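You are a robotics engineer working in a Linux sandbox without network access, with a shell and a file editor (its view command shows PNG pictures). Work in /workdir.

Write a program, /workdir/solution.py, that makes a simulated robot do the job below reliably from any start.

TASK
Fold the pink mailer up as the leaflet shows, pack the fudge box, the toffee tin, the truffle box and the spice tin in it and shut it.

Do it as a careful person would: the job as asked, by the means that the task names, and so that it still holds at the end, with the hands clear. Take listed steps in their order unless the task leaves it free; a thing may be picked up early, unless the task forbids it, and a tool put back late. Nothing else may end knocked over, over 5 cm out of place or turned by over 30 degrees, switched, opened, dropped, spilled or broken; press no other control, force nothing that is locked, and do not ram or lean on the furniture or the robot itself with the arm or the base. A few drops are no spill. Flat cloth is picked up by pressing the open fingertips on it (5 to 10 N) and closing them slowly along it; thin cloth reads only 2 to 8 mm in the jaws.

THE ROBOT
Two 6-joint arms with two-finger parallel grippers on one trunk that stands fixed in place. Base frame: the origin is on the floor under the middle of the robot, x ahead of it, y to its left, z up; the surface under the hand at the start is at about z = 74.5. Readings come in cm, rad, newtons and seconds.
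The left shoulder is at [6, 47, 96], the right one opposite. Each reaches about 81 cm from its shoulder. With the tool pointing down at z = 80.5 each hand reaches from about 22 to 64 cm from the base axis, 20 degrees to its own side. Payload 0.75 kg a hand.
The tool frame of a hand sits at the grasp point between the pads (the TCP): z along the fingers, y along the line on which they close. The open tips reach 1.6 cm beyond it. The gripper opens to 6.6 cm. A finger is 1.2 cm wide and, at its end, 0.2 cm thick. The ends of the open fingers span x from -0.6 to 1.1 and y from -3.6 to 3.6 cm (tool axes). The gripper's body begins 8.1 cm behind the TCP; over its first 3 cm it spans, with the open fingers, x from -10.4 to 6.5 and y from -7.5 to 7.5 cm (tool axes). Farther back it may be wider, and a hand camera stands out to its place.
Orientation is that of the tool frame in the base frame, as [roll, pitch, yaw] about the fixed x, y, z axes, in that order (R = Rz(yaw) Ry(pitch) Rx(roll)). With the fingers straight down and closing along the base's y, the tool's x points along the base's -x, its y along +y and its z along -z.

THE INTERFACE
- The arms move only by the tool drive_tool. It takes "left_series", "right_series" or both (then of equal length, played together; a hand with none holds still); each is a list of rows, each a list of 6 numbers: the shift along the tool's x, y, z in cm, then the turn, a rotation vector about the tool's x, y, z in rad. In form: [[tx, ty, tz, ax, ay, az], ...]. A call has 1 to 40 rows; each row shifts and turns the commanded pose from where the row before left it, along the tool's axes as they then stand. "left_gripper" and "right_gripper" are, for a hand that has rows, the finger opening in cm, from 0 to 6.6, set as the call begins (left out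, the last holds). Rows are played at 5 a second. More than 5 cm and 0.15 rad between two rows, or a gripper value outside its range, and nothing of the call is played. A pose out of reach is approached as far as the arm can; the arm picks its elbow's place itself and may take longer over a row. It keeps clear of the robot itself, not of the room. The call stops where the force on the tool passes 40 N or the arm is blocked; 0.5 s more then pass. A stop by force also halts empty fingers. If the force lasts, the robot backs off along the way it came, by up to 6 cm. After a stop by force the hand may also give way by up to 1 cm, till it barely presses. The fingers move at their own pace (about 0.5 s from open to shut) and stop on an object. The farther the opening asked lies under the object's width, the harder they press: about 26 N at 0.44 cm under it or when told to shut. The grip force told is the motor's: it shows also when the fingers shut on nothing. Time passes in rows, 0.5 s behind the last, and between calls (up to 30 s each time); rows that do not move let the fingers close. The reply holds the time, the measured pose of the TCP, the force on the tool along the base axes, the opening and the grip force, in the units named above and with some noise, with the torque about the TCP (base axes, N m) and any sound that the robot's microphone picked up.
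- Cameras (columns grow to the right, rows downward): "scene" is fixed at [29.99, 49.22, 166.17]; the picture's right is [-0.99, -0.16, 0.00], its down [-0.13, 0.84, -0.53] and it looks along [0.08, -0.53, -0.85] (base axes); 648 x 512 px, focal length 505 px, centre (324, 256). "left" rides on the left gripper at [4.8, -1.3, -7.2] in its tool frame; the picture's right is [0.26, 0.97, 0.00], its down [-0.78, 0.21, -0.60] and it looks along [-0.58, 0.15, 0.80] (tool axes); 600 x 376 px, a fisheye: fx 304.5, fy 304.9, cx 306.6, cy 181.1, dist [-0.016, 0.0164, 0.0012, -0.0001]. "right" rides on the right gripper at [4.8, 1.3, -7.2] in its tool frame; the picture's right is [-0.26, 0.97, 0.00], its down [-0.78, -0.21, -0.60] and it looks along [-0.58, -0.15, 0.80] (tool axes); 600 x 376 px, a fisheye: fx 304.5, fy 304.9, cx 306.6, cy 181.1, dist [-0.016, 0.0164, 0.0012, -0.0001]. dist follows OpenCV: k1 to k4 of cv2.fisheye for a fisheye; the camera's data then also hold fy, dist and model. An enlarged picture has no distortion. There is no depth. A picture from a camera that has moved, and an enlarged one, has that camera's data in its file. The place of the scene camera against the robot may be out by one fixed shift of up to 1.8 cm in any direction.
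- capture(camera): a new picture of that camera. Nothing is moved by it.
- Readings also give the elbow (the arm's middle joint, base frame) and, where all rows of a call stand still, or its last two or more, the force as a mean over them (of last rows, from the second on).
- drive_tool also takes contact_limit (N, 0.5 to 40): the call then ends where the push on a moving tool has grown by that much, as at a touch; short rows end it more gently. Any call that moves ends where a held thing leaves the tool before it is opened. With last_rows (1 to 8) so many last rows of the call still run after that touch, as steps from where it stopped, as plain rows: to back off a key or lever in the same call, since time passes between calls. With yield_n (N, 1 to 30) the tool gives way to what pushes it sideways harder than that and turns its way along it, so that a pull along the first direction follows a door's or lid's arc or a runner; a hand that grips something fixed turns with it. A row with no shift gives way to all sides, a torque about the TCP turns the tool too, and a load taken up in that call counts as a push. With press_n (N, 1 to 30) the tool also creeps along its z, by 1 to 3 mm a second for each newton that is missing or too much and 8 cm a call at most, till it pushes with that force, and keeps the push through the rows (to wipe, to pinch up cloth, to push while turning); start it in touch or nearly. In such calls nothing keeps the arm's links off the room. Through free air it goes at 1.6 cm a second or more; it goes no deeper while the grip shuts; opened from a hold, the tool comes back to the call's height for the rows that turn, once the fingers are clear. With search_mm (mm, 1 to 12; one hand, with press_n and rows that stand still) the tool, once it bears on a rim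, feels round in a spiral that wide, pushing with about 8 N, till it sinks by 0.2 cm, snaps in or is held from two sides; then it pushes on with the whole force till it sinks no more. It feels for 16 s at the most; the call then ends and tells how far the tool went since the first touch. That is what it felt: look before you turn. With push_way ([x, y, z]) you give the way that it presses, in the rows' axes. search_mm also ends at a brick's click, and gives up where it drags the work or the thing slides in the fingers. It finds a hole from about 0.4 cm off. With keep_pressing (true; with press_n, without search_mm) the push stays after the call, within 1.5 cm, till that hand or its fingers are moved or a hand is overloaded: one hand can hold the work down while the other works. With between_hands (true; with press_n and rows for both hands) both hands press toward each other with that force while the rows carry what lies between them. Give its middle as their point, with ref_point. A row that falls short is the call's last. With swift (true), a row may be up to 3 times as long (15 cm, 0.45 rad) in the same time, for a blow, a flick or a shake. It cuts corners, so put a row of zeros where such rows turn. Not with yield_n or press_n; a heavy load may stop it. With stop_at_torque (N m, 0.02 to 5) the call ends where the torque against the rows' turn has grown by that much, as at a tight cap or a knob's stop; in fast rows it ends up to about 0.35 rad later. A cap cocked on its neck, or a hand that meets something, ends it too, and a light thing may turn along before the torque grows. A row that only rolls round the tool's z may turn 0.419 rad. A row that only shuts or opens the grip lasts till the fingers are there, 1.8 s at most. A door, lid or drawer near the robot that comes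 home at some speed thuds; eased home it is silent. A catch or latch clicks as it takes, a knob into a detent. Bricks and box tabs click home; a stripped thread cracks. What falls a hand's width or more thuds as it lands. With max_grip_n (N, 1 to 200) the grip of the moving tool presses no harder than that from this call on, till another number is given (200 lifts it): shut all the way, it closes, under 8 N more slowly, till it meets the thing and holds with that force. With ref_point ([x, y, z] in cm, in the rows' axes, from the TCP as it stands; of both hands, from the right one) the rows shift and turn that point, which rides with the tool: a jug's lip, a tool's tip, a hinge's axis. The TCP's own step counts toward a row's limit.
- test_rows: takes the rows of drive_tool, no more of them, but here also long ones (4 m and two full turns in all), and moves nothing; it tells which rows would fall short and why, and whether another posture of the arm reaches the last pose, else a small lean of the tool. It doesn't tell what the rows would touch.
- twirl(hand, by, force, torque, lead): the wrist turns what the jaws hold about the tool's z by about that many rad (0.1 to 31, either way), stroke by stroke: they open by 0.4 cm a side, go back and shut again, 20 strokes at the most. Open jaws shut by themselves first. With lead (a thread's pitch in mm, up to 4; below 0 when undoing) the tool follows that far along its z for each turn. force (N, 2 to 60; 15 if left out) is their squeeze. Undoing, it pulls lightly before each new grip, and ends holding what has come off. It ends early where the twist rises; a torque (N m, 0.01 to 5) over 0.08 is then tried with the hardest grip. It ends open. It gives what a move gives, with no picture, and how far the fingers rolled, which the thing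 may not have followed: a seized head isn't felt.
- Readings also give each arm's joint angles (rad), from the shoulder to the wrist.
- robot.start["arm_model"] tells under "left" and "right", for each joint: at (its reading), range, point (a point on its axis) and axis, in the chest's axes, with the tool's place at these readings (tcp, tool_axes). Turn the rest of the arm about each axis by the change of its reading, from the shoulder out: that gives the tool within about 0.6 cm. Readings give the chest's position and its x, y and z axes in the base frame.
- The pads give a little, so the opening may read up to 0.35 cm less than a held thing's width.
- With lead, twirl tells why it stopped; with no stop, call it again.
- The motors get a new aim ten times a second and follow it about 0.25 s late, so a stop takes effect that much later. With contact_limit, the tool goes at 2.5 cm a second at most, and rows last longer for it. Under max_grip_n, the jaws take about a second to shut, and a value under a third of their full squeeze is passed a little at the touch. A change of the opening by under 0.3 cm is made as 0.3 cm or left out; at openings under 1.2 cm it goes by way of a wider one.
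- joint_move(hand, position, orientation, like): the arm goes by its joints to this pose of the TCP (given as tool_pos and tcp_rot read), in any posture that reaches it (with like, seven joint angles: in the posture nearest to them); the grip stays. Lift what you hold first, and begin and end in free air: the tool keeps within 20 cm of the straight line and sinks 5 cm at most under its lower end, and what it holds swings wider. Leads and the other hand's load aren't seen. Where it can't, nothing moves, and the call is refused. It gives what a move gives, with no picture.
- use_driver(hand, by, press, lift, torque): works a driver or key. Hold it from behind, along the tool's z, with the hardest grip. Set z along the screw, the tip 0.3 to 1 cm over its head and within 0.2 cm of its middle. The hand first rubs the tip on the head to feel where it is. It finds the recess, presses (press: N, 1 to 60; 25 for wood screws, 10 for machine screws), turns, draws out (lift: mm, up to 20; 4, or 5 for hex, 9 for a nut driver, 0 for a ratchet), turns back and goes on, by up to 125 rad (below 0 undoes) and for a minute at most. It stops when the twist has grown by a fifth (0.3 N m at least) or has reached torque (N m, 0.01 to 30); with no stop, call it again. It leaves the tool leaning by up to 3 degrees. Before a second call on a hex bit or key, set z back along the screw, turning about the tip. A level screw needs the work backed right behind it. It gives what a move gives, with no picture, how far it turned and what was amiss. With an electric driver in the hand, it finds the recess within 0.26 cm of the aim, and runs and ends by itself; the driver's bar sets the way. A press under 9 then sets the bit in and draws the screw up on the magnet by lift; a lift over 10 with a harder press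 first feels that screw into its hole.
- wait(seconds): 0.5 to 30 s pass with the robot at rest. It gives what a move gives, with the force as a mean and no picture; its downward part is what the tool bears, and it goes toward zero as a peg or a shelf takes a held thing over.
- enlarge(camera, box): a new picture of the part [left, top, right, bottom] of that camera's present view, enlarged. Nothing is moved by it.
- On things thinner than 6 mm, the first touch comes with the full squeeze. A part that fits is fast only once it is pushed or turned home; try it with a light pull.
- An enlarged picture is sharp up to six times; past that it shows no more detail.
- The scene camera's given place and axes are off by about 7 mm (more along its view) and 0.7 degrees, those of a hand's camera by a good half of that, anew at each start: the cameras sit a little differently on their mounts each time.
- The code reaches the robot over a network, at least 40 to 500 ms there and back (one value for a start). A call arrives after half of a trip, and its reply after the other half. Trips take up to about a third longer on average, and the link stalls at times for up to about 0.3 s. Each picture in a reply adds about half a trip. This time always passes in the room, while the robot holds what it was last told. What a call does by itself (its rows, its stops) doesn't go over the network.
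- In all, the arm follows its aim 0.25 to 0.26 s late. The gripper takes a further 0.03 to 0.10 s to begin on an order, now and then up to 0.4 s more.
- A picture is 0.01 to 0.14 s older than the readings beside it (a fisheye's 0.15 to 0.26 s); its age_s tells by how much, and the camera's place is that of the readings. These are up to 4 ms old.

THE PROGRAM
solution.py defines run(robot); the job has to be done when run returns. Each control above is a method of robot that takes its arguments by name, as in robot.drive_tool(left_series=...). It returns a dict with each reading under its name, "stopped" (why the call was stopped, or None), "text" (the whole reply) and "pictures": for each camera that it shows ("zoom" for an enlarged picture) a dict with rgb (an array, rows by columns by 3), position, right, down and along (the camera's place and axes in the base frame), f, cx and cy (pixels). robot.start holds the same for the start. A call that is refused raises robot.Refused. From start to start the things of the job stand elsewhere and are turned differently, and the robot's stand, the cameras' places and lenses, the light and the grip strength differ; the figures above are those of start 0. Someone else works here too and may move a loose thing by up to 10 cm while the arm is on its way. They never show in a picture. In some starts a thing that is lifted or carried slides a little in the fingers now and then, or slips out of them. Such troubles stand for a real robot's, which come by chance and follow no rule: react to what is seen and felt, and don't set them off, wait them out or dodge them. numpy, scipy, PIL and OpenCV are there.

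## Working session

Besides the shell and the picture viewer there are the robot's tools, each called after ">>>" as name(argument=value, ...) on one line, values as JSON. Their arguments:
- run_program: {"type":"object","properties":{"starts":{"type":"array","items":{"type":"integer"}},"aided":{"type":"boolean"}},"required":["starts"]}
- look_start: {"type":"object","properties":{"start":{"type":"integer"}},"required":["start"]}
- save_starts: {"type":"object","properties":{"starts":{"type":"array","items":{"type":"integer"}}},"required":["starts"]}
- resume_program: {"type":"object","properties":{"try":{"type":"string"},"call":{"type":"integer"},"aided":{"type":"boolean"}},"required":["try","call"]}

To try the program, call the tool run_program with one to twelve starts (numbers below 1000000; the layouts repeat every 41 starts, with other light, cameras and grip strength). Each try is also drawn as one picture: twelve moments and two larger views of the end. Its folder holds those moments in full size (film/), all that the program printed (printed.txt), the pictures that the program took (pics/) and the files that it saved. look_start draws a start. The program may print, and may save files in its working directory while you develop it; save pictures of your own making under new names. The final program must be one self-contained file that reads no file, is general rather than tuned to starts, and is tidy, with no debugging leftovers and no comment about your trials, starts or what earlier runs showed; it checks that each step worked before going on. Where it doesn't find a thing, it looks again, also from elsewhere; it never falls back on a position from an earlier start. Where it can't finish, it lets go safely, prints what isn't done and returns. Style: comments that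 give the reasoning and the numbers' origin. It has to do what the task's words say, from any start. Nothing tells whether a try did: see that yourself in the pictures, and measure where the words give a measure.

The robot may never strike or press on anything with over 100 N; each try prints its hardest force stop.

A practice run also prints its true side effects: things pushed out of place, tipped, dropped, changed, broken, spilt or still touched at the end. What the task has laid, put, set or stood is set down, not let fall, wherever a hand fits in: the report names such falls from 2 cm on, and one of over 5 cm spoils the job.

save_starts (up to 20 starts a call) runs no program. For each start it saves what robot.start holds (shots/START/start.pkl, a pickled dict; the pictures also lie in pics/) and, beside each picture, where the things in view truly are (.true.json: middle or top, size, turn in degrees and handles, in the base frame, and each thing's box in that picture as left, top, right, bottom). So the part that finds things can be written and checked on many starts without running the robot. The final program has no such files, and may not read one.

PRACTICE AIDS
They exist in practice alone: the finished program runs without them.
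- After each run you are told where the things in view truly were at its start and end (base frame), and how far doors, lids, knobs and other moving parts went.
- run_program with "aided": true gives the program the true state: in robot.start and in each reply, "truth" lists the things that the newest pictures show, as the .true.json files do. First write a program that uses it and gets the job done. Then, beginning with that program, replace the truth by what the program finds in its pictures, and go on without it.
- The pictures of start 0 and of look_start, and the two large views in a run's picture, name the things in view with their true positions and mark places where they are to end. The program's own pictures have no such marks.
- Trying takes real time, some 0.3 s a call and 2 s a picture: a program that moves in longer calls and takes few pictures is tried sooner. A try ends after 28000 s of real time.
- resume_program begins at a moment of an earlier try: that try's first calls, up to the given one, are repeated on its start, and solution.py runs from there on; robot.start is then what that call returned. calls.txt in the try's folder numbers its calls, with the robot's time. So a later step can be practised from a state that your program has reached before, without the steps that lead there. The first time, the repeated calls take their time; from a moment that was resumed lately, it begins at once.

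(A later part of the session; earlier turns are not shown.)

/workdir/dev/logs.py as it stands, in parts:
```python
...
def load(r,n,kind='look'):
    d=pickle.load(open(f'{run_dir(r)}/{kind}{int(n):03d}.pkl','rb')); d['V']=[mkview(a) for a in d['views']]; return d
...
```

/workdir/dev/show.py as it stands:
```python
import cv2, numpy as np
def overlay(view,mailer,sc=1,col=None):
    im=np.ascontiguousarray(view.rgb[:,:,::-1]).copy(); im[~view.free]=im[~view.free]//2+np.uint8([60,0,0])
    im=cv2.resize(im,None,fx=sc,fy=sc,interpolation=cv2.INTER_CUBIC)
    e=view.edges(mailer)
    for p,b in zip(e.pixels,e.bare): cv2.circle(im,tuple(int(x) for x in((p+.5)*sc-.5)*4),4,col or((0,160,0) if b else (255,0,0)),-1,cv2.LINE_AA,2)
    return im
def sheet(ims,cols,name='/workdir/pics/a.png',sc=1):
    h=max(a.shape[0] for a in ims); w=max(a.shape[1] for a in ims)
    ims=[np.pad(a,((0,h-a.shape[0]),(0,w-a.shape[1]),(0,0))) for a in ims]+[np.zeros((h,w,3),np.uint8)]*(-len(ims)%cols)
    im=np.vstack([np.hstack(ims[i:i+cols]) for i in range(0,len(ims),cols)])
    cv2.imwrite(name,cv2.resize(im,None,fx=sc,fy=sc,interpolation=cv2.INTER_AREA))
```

```bash
cd /workdir; cat src/7_close.py; ls runs/155_start100 | head -30; ls runs/155_start100/pics | tail -12
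```

```text
# -------------------------------------------------------------------------- packing, shutting

PACKING_PLACE = 36.5, 0, (2, 4, 10)     # x, yaw and leeway: both hands reach the lid and keep off the slab


class Job(Folder):
    """Packs the tray and shuts its lid."""

    is_pressed = False

    @staticmethod
    def item_grasp(item, yaw):
        """The hand leans as it will in the mailer, its fingertips 8 mm above the item's bottom."""
        axes = rot(Z, yaw) @ from_front(item.leans[0])
        return item.top - (item.size[2] - 0.8) * Z - axes @ tip(), axes

    def pick_plan(self, arm, item, mailer):
        """The cost and the yaw of the grasp that leaves most room beside this mailer."""
        plans = []
        for yaw in np.arange(0, 360, 15) if item.is_round else item.yaw + np.array([0, 180]):
            position, axes = self.item_grasp(item, yaw)
            q = joints_for(arm.side, position + [0 * Z, -7 * axes[:, 2], 7 * Z], np.array([axes] * 3))
            centres, radii = arm.balls(q, OPEN)
            room = np.array([(mailer.gap(centres) - radii).min() - 1.5, (self.fixed_gap(arm, q, centres) - radii).min(), 12 * joint_margin(q).min()])
            plans.append((crowding(room).sum() + 20 * (room[2] < 0) + 0.05 * np.abs(q[0] - arm.q).sum(), yaw))
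        return min(plans)

    @staticmethod
    def put_stroke(item):
        """A box goes in tilted, as the finger beside the wall needs room, and settles when the hand opens. Each thing
        comes down short of its berth and is pushed home, or the second tin would land on the rim of the first."""
        along, tilt = item.leans
        berth = np.array([*item.berth, 1.1 + np.sin(np.radians(tilt)) * item.size[1] / 2])
        shifts = (max(-1.5, -2.3 - berth[0]), 0, 7.5), (-0.8, 0, 2.6), (-0.8, 0, 0.6), (0, 0, 0)
        return Stroke(berth + shifts, [from_front(each, -item.side * tilt) for each in (max(along, 12), along, along, along)])

    def better_place(self, arm, item):
        """Where to slide the mailer if the hand would knock its lid at the item, or could not reach into it; else None."""
        def cost(place):
            there = Mailer(*place, self.mailer.angles)
            return (self.pick_plan(arm, item, there)[0] + self.rate(arm, [self.put_stroke(item)], [{}] * 4, 99, 0, there)[0][0]
                    + crowding(self.room.gap(there.rim()).min()))

        now = cost(self.mailer.vector()[:3])
        if now > 1.8 and self.attempt < 4:
            place = min(np.array(list(itertools.product((34, 37), range(-6, 7, 3), (-20, 0, 20)))), key=cost)
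            return place if cost(place) < now - 0.7 else None

    def pick(self, arm, item):
        yaw = self.pick_plan(arm, item, self.mailer)[1]
        position, axes = self.item_grasp(item, yaw)
        self.travel({arm: (position - 7 * axes[:, 2], axes)}, {arm: OPEN})
        # A last picture shows that it is still there, and from so near the arm's errors hardly count.
        match, top, turn = Overview([self.view(arm)], item.top, 1.7).find(item)
        if match > 0.8 * GOOD_MATCH:
            item.top, yaw = top, yaw + (0 if item.is_round else (turn - yaw + 90) % 180 - 90)
        elif self.attempt % 2 == 0:         # seen there afresh, it is only lost in glare
            raise Setback(f'the {item.name} is not where it was')
        position, axes = self.item_grasp(item, yaw)
        self.play({arm: arm.line([(position - 3 * axes[:, 2], axes), (position, axes)], 1.5)})
        if arm.pose()[0][2] > position[2] + 0.7:
            raise Setback(f'a finger has landed on the {item.name}')
        self.set_grip([arm], 0, hold=5, max_grip_n=8)       # a carton takes no more
        self.check_load(arm, item)
        arm.load_radius = item.size[0] / 2 + 0.5
        self.play({arm: arm.line([(position + 7 * Z, axes)], 2)})

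    @staticmethod
    def check_load(arm, item):
        if abs(arm.opening - item.size[1]) > 0.6:
            raise Setback(f'the {item.name} is not in the hand')

    def put(self, arm, item):
        stroke = self.put_stroke(item)
        self.approach({arm: stroke}, park=True)
        self.check_load(arm, item)
        self.follow({arm: stroke}, 1)
        self.check_load(arm, item)
        arm.load_radius = 0.0
        self.set_grip([arm], item.size[1] + 0.6)
        position, axes = arm.pose()
        self.play({arm: arm.line([(position - back * axes[:, 2] + back / 2 * Z, axes) for back in (2, 6)], 1.5)}, max_grip_n=200)
        item.packed = True

    def pack_item(self, item):
        self.find_item(item)
        if (np.abs((item.top - self.mailer.origin) @ self.mailer.axes)[:2] < (4, 7)).all():
            item.packed = True      # it has slid out of the fingers into the mailer
            return
        arm, self.room.in_hand = self.arms[int(item.top[1] < 0)], item
        try:
            place = self.better_place(arm, item)
            if place is not None:
                return self.turn(*place)
            self.pick(arm, item)
            self.put(arm, item)
        except Setback:
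            if arm.load_radius:
                item.top[:2] = arm.pose()[0][:2]
                self.put_aside(arm, item)
            raise
        finally:
            self.room.in_hand = None

    def put_aside(self, arm, item):
        """Sets a thing that is still in the hand back down on its board."""
        if abs(arm.opening - item.size[1]) < 0.6:
            middle, axes = self.room.boards[item.side < 0]
            item.top = np.r_[(middle + (-4.5 if item.is_round else 4.5) * axes[:, 0])[:2], BOARD_TOP + item.size[2]]
            position, axes = max((self.item_grasp(item, yaw) for yaw in range(0, 360, 45)),
                                 key=lambda pose: joint_margin(joints_for(arm.side, *pose)))
            self.withdraw([arm], up=4)
            self.travel({arm: (position + 6 * Z, axes)})
            self.play({arm: arm.line([(position, axes)], 1.2)})

    def pack(self):
        self.turn_to(*PACKING_PLACE)
        for item in self.room.items:
            self.until(lambda: item.packed, lambda: self.pack_item(item), f'the {item.name} is not packed', 8)

    def end_pinch(self, panel, point, shapes, swivel, tilt=0, opening=4.0):
        """The stroke that pinches a wing or the flap from the lid's far end, takes it through the shapes and
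        leaves it; the fingers are swivelled in the card's plane and, in the end, tilted out of it."""
        fingers, index, poses = rot(Z, swivel) @ -X, NAMES.index(panel), []
        for shape, back in zip([{}] * 3 + shapes + shapes[-1:] * 2, [6] + [0] * (len(shapes) + 3) + [6]):
            turns, shifts = panel_frames({**self.mailer.angles, **shape})
            axes = rot(np.cross(fingers, Z), tilt * min(shape.get(panel, 0) / 90, 1) ** 2) @ tool_axes(fingers, -np.sign(point[1]) * Z)
            poses.append((turns[index] @ (np.array([*point, CARD / 2]) - back * fingers) + shifts[index], turns[index] @ axes))
        return Stroke(*zip(*poses), grips=[opening] * 2 + [0] * (len(shapes) + 1) + [3] * 2)

    def bend_pinched(self, strokes):
        self.approach(strokes)
        self.follow({arm: stroke[:3] for arm, stroke in strokes.items()}, 1.2, hold=2)
        if min(arm.opening for arm in strokes) < 0.08:
            raise Setback('the card is not between the fingers')
        self.follow({arm: stroke[2:] for arm, stroke in strokes.items()})

    def fold_wings(self):
        """Both hands pinch the wings of the upright lid and, for want of room, overbend them by turns."""
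        now = np.array([self.angle('wing', 1), self.angle('wing', -1), self.angle('lid')])
        course = np.r_[np.linspace(now, (60, 60, 0), 5)[1:], np.linspace((60, 60, 0), (125, 55, 0), 5)[1:],
                       np.linspace((125, 55, 0), (55, 125, 0), 5)[1:], np.linspace((55, 125, 0), (66, 66, 0), 5)[1:]]
        shapes = [dict(zip(('left wing', 'right wing', 'lid'), row)) for row in course]
        self.hopes = {'left wing': 59, 'right wing': 59, 'lid': 0}
        self.bend_pinched({arm: self.end_pinch(on_side(arm.side, 'wing'), (19.4, 10.3 * arm.side), shapes, 12 * arm.side, 8)
                           for arm in self.arms})

    def fold_flap(self, course, rest):
        """The right hand takes the flap through the course of lid and flap angles, while the left one keeps
        the light tray from sliding or tipping. The lid leans back to keep the hand above the tray."""
        course = np.array([(self.angle('lid'), self.angle('flap')), *course], float)
        shapes = [dict(zip(('lid', 'flap'), row)) for a, b in zip(course, course[1:]) for row in np.linspace(a, b, 4)[1:]]
        holds = [Stroke([(-HALF_DEPTH, 3.3, 3.5)], lean(1, tilt, 90, roll)) for tilt in (30, 38, 46) for roll in (90, -90)]
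        strokes = [self.end_pinch('flap', (FLAP_ROOT + 2.6, v), shapes, swivel) for v in (-4, -2, -0.01) for swivel in range(-30, 31, 10)]
        plan = self.plan(self.right, strokes, [{}] * 3 + shapes + shapes[-1:] * 2, holds, bare=9)
        self.hopes = {'lid': -5, 'flap': rest}
        self.grasp(self.left, self.pinch(plan.holder.points[0], plan.holder.axes[0], 3.5))
        self.bend_pinched({self.right: plan.stroke})
        self.let_go([self.left], 3.5)

    def corner_block(self, side, table, first_slope):
        """The stroke of a half-open hand that sits astride a corner of the lid, one finger on the wing."""
        wing, rows = on_side(side, 'wing'), []
        for lid, fold, depth, out, up, squeeze, push in table:
            normal, along = rot(Y, -lid) @ X, rot(Y, -lid) @ Z
            across, grip = unit(depth * normal - 2.7 * side * Y), np.hypot(depth, 2.7)
            slope = np.interp(lid, (-10, 80), (first_slope, 78))
            axes = tool_axes(rot(across, -side * slope) @ -along, -side * across)
            point = self.point(wing, {'lid': lid, wing: fold}, (19.5, (8.25 + depth) * side, 0)) + out * side * Y + up * normal
            rows.append((point, axes, tip(side, grip), grip, -squeeze * side * Y - push * normal))
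        return Stroke(*zip(*rows), cost=0.01 * abs(first_slope - 25))

    def lead_wings_in(self):
        """The hands squeeze the wings in and carry the lid down. It goes well beyond the angle at which the
        wings are inside, so as not to spring back out, and is eased up again. The squeeze comes far from
        the creases: near them it takes so much force that the tray slides out from between the hands."""
        lid, wing = self.angle('lid'), min(self.angle('wing', 1), self.angle('wing', -1))
        # Lid, wing, distance from the wing's crease, distance out and up from there, push inward and downward.
        table = [(lid, wing, 3.3, 2, 3, 0, 0), (lid, wing, 3.3, 1, 0.6, 0, 0), (lid, (wing + 90) / 2, 3.3, 0, 0.3, 1, 0), (lid, 95, 3.3, 0, 0, 5, 0)]
        table += [(swing, 95, 3.3, 0, 0, 5, 1.5) for swing in np.linspace(lid + 2, max(lid + 4, 50), 7)]
        table += [(swing, 90, 2.1, out, 0, 0, push) for swing, out, push in
                  ((60, 0, 2), (64, 1.6, 2), (72, 1.6, 3), (81, 1.6, 4), (70, 1.6, 1), (58, 1.6, 0), (46, 1.6, 0))]
        table += [(46, 90, 2.1, 2.5, 3, 0, 0)]
        self.hopes = {'lid': 48, 'left wing': 88, 'right wing': 88}
        shapes = [{'lid': row[0], 'left wing': row[1], 'right wing': row[1]} for row in table]
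        strokes = {arm: self.plan(arm, [self.corner_block(arm.side, table, slope) for slope in (4, 11, 18, 25)], shapes, bare=9).stroke
                   for arm in self.arms}
        self.approach(strokes)
        self.follow(strokes, 0.6)

    def tuck_flap(self):
        """The right hand's front finger folds the flap under, and its rear one takes the lid down till the
        flap is inside, while the left hand's fingers behind the back wall keep the tray in place."""
        lid, flap = max(self.angle('lid'), 50), self.angle('flap')
        # Lid, flap, distance from the flap's crease, lean, opening and push.
        table = [(lid, flap - 35, 4.2, 12, OPEN, 0), (lid, flap - 5, 4.2, 15, OPEN, 0), (lid, 85, 4.1, 20, OPEN, 1), (lid + 1, 100, 4, 22, OPEN, 3),
                 (lid + 2, 110, 3.8, 25, OPEN, 4), (lid + 2, 110, 3.8, 25, 4.6, 4), (66, 110, 3.6, 24, 4.6, 4),
                 (75, 104, 2, 12, 4.6, 2), (86, 88, 0.2, 0, 4.6, 0)]
        lids, flaps, along, tilts, grips, pushes = np.array(table, float).T
        shapes = [{'lid': a, 'flap': b} for a, b in zip(lids, flaps)]
        points = [self.point('flap', shape, (FLAP_ROOT + d, -2.5, -0.1)) for shape, d in zip(shapes, along)]
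        inward = pushes[:, None] * np.array([rot(Y, -swing) @ -X for swing in lids + flaps])
        strokes = [Stroke(points, [lean(-1, tilt, 0, roll) for tilt in tilts], [tip(finger, grip) for grip in grips], grips, inward)
                   for roll, finger in ((0, -1), (180, 1))]
        stops = [Stroke([(6.8, 1.5, 3.5)], lean(1, tilt, bearing, roll), cost=0.01 * (abs(tilt - 55) + abs(bearing - 112)))
                 for tilt in (48, 55, 62) for bearing in (104, 112, 120) for roll in (0, 180)]
        _, _, stroke, stop = self.plan(self.right, strokes, shapes, stops, bare=9)
        point, axes = stop.points[0], stop.axes[0]
        arrival = Stroke([point + 2 * X - 3 * axes[:, 2], point + 2 * X, point], axes)
        self.hopes = {'lid': 82, 'flap': 96}
        self.approach({self.left: arrival, self.right: stroke})
        self.follow({self.left: arrival}, 0.8)
        self.follow({self.right: stroke, self.left: Stroke([point] * len(table), axes, loads=-np.outer(inward[:, 0].clip(0), X))}, 1)
        self.withdraw([self.right], up=5)
        self.follow({self.left: arrival[::-1]})

    def press_lid(self):
        stroke = Stroke([(-3.5, -2, 12), (-3.9, -2, 8), (-3.9, -2, 6.4), (-3.9, -2, 6.1), (-3.9, -2, 6.1)], lean(-1, 15, 60),
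                        loads=np.outer((0, 1, 2, 6, 14), -Z))
        self.hopes = {'lid': 91, 'flap': 89, 'left wing': 90, 'right wing': 90}
        self.approach({self.right: stroke}, park=True)
        self.follow({self.right: stroke}, 0.6, hold=3)
        self.withdraw([self.right], up=5)

    def work_on_lid(self):
        lid, flap, wing = self.angle('lid'), self.angle('flap'), min(self.angle('wing', 1), self.angle('wing', -1))
        self.is_pressed, home = lid > 60 and flap > 80, np.array([PACKING_PLACE[0], 0, self.nearest_turn(0)])
        if self.is_pressed:
            self.press_lid()
        elif (np.abs(self.mailer.vector()[:3] - home) > (5.5, 4, 11)).any() and self.attempt % 4:
            self.drag(home)     # a move that missed has shifted the tray; every fourth go tries it where it stands
        elif lid > 42 and flap > 45:
            self.tuck_flap()
        elif wing < 40 and flap > 25:       # it is in the way of the fingers on the wings
            self.fold_flap([(-10, 30), (-10, -20), (-5, 0)], 0)
        elif wing < 40:
            self.fold_wings()
        elif flap < 50:
            self.fold_flap([(-25, 60), (-48, 132), (-25, 85), (6, 62)], 61)
        else:
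            self.lead_wings_in()

    def shut(self):
        self.turn_to(*PACKING_PLACE)
        self.until(lambda: self.is_pressed and self.angle('lid') > 86, self.work_on_lid, 'the lid does not stay shut', 14)

    STAGES = ('calibrate', 'survey', 'raise_back_wall', 'settle', 'raise_front_wall', 'fold_ears', 'raise_sides',
              'lock_sides', 'pack', 'shut')


def run(robot):
    job = Job(robot)
    for i, stage in enumerate(Job.STAGES):
        try:
            getattr(job, stage)()
        except (GiveUp, Setback, robot.Refused) as reason:
            job.recover()
            print(f'Stopped: {reason}. Not done:', ', '.join(Job.STAGES[i:]).replace('_', ' '))
            return
cal019.pkl
calls.txt
film
film.png
final_used.txt
hover268.pkl
hover286.pkl
hover303.pkl
hover321.pkl
item263.pkl
item281.pkl
item298.pkl
item316.pkl
log.txt
look045.pkl
look058.pkl
look065.pkl
look072.pkl
look092.pkl
look105.pkl
look113.pkl
look121.pkl
look129.pkl
look137.pkl
look154.pkl
look171.pkl
look180.pkl
look186.pkl
look203.pkl
look205.pkl
440_left.json
440_left.png
441_right.json
441_right.png
450_left.json
450_left.png
451_right.json
451_right.png
460_left.json
460_left.png
461_right.json
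461_right.png
```

```bash
cd /workdir; cat dev/logs.py; cat tools/packed.py
```

```text
from wrap import *
from show import *
import glob
def mkview(a):
    pic={**a['pic'],'rgb':cv2.imdecode(a['pic']['rgb'],1)}
    arm=pickle.loads(a['arm']); fix([arm]); return F.View(arm,pic,pickle.loads(a['other']))
def run_dir(r): return f"/workdir/runs/{r}" if os.path.isdir(f"/workdir/runs/{r}") else sorted(glob.glob(f'/workdir/runs/{"" if r=="last" else r}*'))[-1]
def load(r,n,kind='look'):
    d=pickle.load(open(f'{run_dir(r)}/{kind}{int(n):03d}.pkl','rb')); d['V']=[mkview(a) for a in d['views']]; return d
if __name__=='__main__':
    ims=[]
    for n in sys.argv[3:]:
        d=load(sys.argv[1],n); m,f,_=F.interpret(d['V'],d['before'],d['hopes'],d['errors']); print(n,fmt(m),round(f,2),'| truth',fmt(d['truth']))
        ims+=[overlay(v,m) for v in d['V']]
    sheet(ims,2,sc=float(sys.argv[2]))
import sys,glob,cv2,numpy as np
# per start: the look that follows the last item's placing (first left/right pair after the last run of single pictures)
ims=[]
for d in sorted(glob.glob(f'/workdir/runs/{sys.argv[1]}_start*')):
    P=sorted(glob.glob(d+'/pics/*_left.png')+glob.glob(d+'/pics/*_right.png')); N=[int(p.split('/')[-1].split('_')[0]) for p in P]
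    single=[i for i in range(len(P)) if N[i]+1 not in N and N[i]-1 not in N]
    for p in P[single[-1]+1:single[-1]+3]:
        a=cv2.imread(p)[:300,70:530]; a=cv2.resize(np.uint8(255*(a/255.)**0.75),None,fx=.7,fy=.7,interpolation=cv2.INTER_AREA); cv2.putText(a,d.split('start')[1],(3,16),0,.6,(0,255,0),2); ims.append(a)
while len(ims)%4: ims.append(0*ims[0])
cv2.imwrite('/workdir/pics/a.png',np.vstack([np.hstack(ims[k:k+4]) for k in range(0,len(ims),4)]))
```

```bash
cd /workdir; tools/py dev/logs.py 155_start100 1.0 379 389 408
```

```text
379 [36.2,-0.3,365] front=90 back=92 lid=76 flap=111 LO=93 LT=90 LI=90 LB=93 LF=92 LW=96 RO=89 RT=89 RI=89 RB=90 RF=90 RW=89 0.51 | truth [37.3,-0.4,365] front=90 back=91 lid=76 flap=100 LO=90 LT=90 LI=90 LB=90 LF=90 LW=88 RO=90~ RT=90 RI=89~ RB=90~ RF=90 RW=88
389 [36.1,-0.9,366] front=90 back=90 lid=77 flap=107 LO=87 LT=91 LI=90 LB=90 LF=91 LW=91 RO=89 RT=90 RI=90 RB=90 RF=90 RW=88 0.61 | truth [36.9,-0.8,365] front=90 back=90~ lid=77 flap=100 LO=90 LT=90 LI=90 LB=90 LF=90~ LW=88 RO=90 RT=90 RI=89 RB=90 RF=90 RW=88
408 [35.1,-2.6,366] front=91 back=89 lid=94 flap=83 LO=87 LT=92 LI=92 LB=89 LF=91 LW=81 RO=101 RT=91 RI=90 RB=86 RF=86 RW=78 0.5 | truth [36.2,-2.1,366] front=90 back=90~ lid=77 flap=100 LO=90 LT=90 LI=90 LB=90~ LF=90 LW=88 RO=90 RT=90 RI=89 RB=90 RF=90 RW=88
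```

View /workdir/pics/a.png

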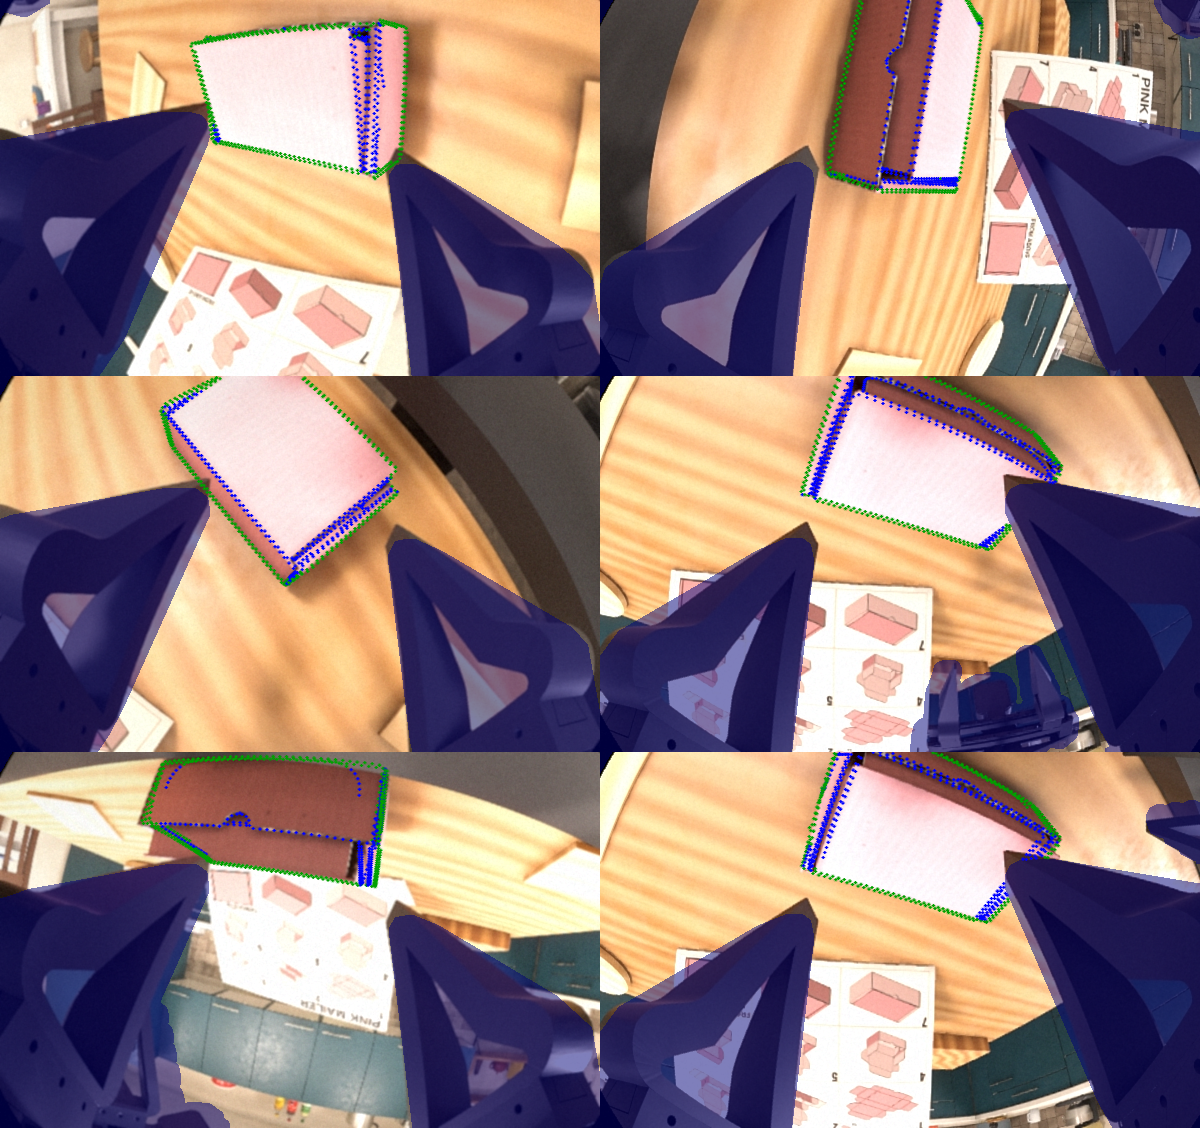

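```bash
cd /workdir; cat dev/digest.py; grep -n "items\|'things'" dev/wrap.py | head -20; cat src/3_items.py | head -60; grep -n "HALF_\|^CARD" src/1_geometry.py | head
```

```text
import sys,glob,pickle,re
from wrap import *
for d in sorted(glob.glob(f'/workdir/runs/{sys.argv[1]}_*'),key=lambda d:int(d.split('start')[1])):
    L=sorted(glob.glob(d+'/look*.pkl')); l=pickle.load(open(L[-1],'rb')); out=''
    for t in l['raw']:
        if t['name'].split()[-1] in('box','tin'):
            m=min((pickle.load(open(f,'rb')) for f in L if int(f[-7:-4])>=t['n']),key=lambda x:0)['truth']
            out+=f" {t['name'][:3]}{m.axes.T@(t['centre']-m.origin)}t{t.get('tilt',0)}"
    txt=open(d+'/log.txt').read(); print('==',d[14:],out)
    print('  ',' '.join(f'{a}{b}' for a,b in re.findall(r'(\w+) (\d+)(?: [lr][\d.]+)*: ',txt) if int(b)>0 or a in('drag','turn')))
    for n,w in re.findall(r'(\w+ \d+)(?: [lr][\d.]+)*: Trying again: (.{0,75})',txt): print('     ',n,w)
21:    return s+' '.join(f"{AB[n]}={a:.0f}{'' if n in getattr(m,'seen',[n]) else '~' if n in getattr(m,'old',[]) else '?'}" for n,a in m.angles.items() if (abs(a)>2 if ref is None else abs(a-ref.angles[n])>by or (by==2.5 and n in('front','back') and n in getattr(m,'seen',[]))))
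43:        if not s.DRY: pickle.dump((s.robot.n,{k:v for k,v in s.__dict__.items() if k not in('robot','whys')},s.robot.last,s.robot.known),open(f"/workdir/dev/st/{s.robot.last['clock']}_{os.getpid()}.pkl",'wb'))
57:    def true_items(s,items):
59:        for i in items:
61:    def scan(s,items):
62:        if s.DRY: return s.true_items(items)
64:        try: super().scan(items)
66:        if s.robot.truth: print('scan',len(s.recent),*[i.top[:2]-s.robot.known[i.name]['centre'][:2] for i in items if i.name in s.robot.known])
68:        if s.DRY: return s.true_items([item])
88:        s.log('look',views=[v.args for v in views],before=s.mailer,hopes=s.hopes,errors=errors,truth=T,raw=s.robot.truth,items=pickle.dumps(s.room))
93:        bad=' '.join(f"{AB[n]}={a:.0f}/{T.angles[n]:.0f}" for n,a in m.angles.items() if abs(a-T.angles[n])>(9 if n.endswith(('top','inner')) else 5)); d=m.vector()[:3]-T.vector()[:3]
142:        for i in range(1,n): super().follow({arm:st[i-1:i+1] for arm,st in strokes.items()},*a,**k)
167:    for k,v in config.items(): setattr(Dev,k,v)
172:        c=min(C,key=dist); job=cls.__new__(cls); job.__dict__.update(c[1]); job.robot=p; p.n=c[0]; job.room.__dict__.setdefault('in_hand',None); job.__dict__.setdefault('caution',0.); job.__dict__.setdefault('clicks',0); job.likely=None; [i.__dict__.setdefault('is_pale',max(i.tint)<0) for i in job.room.items]; [i.__dict__.setdefault('tint',j.tint) for i,j in zip(job.room.items,F.items_to_pack())]; fix(job); p.known={**(c[3] if len(c)>3 else {}),**{k:dict(v,n=p.n) for k,v in p.known.items()}}; print('resumed',c[0],round(dist(c),3),job.stage,fmt(job.mailer))
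173:    else: job=cls(p); job.stage='calibrate'; job.scene={k:v for k,v in robot.start['pictures']['scene'].items() if k!='rgb'}

# ---------------------------------------------------------------------- the things to be packed

BOARD_TOP, BOARD_HALF = TABLE + 0.8, np.array([10.0, 6.0])
GOOD_MATCH = 0.42       # the things themselves reach 0.55 and more, corners of boards and leaflet 0.3
PALE_DOUBT = 0.3        # a pale box is much like the end of a board, the more so in few views


class Item:
    """A box or tin: its size, its tint (log red/green and green/blue less the table's), the side on which it
    is laid out, its place (u, v) in the mailer and the leans about v and u that get a hand there."""

    def __init__(self, name, size, tint, side, berth, leans):
        self.name, self.size, self.tint, self.side, self.berth, self.leans = name, size, tint, side, berth, leans
        self.is_round, self.is_pale = size[0] == size[1], max(tint) < 0
        self.top, self.yaw, self.packed = None, 0.0, False

    def outline(self, yaw):
        """Points round the top, eight in each quarter, and the outward direction at each."""
        ways = np.radians(yaw + (np.arange(32) * 11.25 if self.is_round else np.repeat((0, 90, 180, 270), 8)))
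        out = np.c_[np.cos(ways), np.sin(ways)]
        across, along = (np.repeat(np.tile(sizes, 2), 8)[:, None] / 2 for sizes in (self.size[:2], self.size[1::-1]))
        shifts = np.tile(np.linspace(-0.85, 0.85, 8), 4)[:, None] * (not self.is_round)
        return across * out + along * shifts * out[:, ::-1] * (-1, 1), out


def items_to_pack():
    """In the order of packing: a box at each end and the tins in a row between them."""
    return [Item('fudge box', (6.2, 4.0, 2.0), (-0.21, -0.25), 1, (0, 5.2), (22, 17)),
            Item('toffee tin', (4.6, 4.6, 2.0), (-0.04, 0.16), 1, (3.1, 0), (33, 0)),
            Item('truffle box', (6.6, 3.6, 2.1), (0.14, -0.5), -1, (0, -5.3), (22, 17)),
            Item('spice tin', (4.6, 4.6, 2.0), (0.26, -0.02), -1, (-2.25, 0), (-2, 0))]


class Overview:
    """The views laid onto one level square, in which only what lies at its height comes out sharp."""

    CELL, WAYS = 0.2, np.radians(np.arange(0, 180, 15))

    def __init__(self, views, middle, reach):
        steps = np.arange(-reach - 4, reach + 4, self.CELL)
        self.middle, self.reach, self.first = middle, reach, middle[:2] + steps[0]
        grid = middle + np.stack(np.meshgrid(steps, steps, [0], indexing='ij'), -1)[:, :, 0]
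        cos, sin = (way(self.WAYS).astype(np.float32)[:, None, None, None] for way in (np.cos, np.sin))
        self.edges, self.tints, total = 0, [], 0.3
        for view in views:
            pixels = view.project(grid).astype(np.float32)
            logs, free = (cv2.remap(image, pixels, None, cv2.INTER_LINEAR) for image in (view.logs, np.float32(view.free)))
            free = cv2.erode(free, np.ones((5, 5))) * np.where(logs.min(2) > np.log(275), 0.2, 1)      # glare shows nothing
            colours = np.dstack([-np.diff(logs, axis=2), 0.6 * logs.mean(2)])
            along_x, along_y = (cv2.Sobel(colours, -1, 1 - i, i) for i in (1, 0))
            steep = np.linalg.norm(cos * along_x + sin * along_y, axis=3)
            strength = (steep - np.roll(steep, len(steep) // 2, 0)).clip(0) / 0.25
            self.edges, total = self.edges + free * strength / np.sqrt(1 + strength ** 2), total + free
            self.tints.append(np.where(free[..., None] > 0.5, colours[..., :2] - view.wood, 0))
        self.edges /= total

    def find(self, item, taken=()):
        """How well the best free place fits the item's outline and tint, from 0 to 1, with its top and its yaw there."""
        way, tints = unit(item.tint), np.array(self.tints)
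200:CARD = 0.3
201:HALF_DEPTH, WALL_HEIGHT, LID_LENGTH = 5.65, 5.85, 10.92
202:LID_ROOT = HALF_DEPTH + WALL_HEIGHT
218:        'front': ('floor', -HALF_DEPTH, -1, [(-5.65, 9), (-11.48, 9), (-11.48, 1.05), (-10.74, 0.74), (-10.43, 0.01)]),
219:        'back': ('floor', HALF_DEPTH, 1, [(11.5, 9.0), (5.65, 9.0)]),
```

```bash
cd /workdir; cat > /tmp/w/pk.py <<'EOF'
import sys,glob,cv2,numpy as np
sys.path.insert(0,'/workdir/dev')
from logs import *
ims=[]
for n in sys.argv[2:]:
    d=load(sys.argv[1],n)
    for v in d['views']:
        a=cv2.imdecode(v['pic']['rgb'],1)[:,:,::-1][:300,70:530]; a=np.ascontiguousarray(a); cv2.putText(a,n,(3,16),0,.6,(0,255,0),2); ims.append(a)
while len(ims)%4: ims.append(0*ims[0])
cv2.imwrite('/workdir/pics/a.png',np.vstack([np.hstack(ims[k:k+4]) for k in range(0,len(ims),4)]))
EOF
tools/py /tmp/w/pk.py 155_start100 276 294 311 329 351 357
```

```text
(no output)
```

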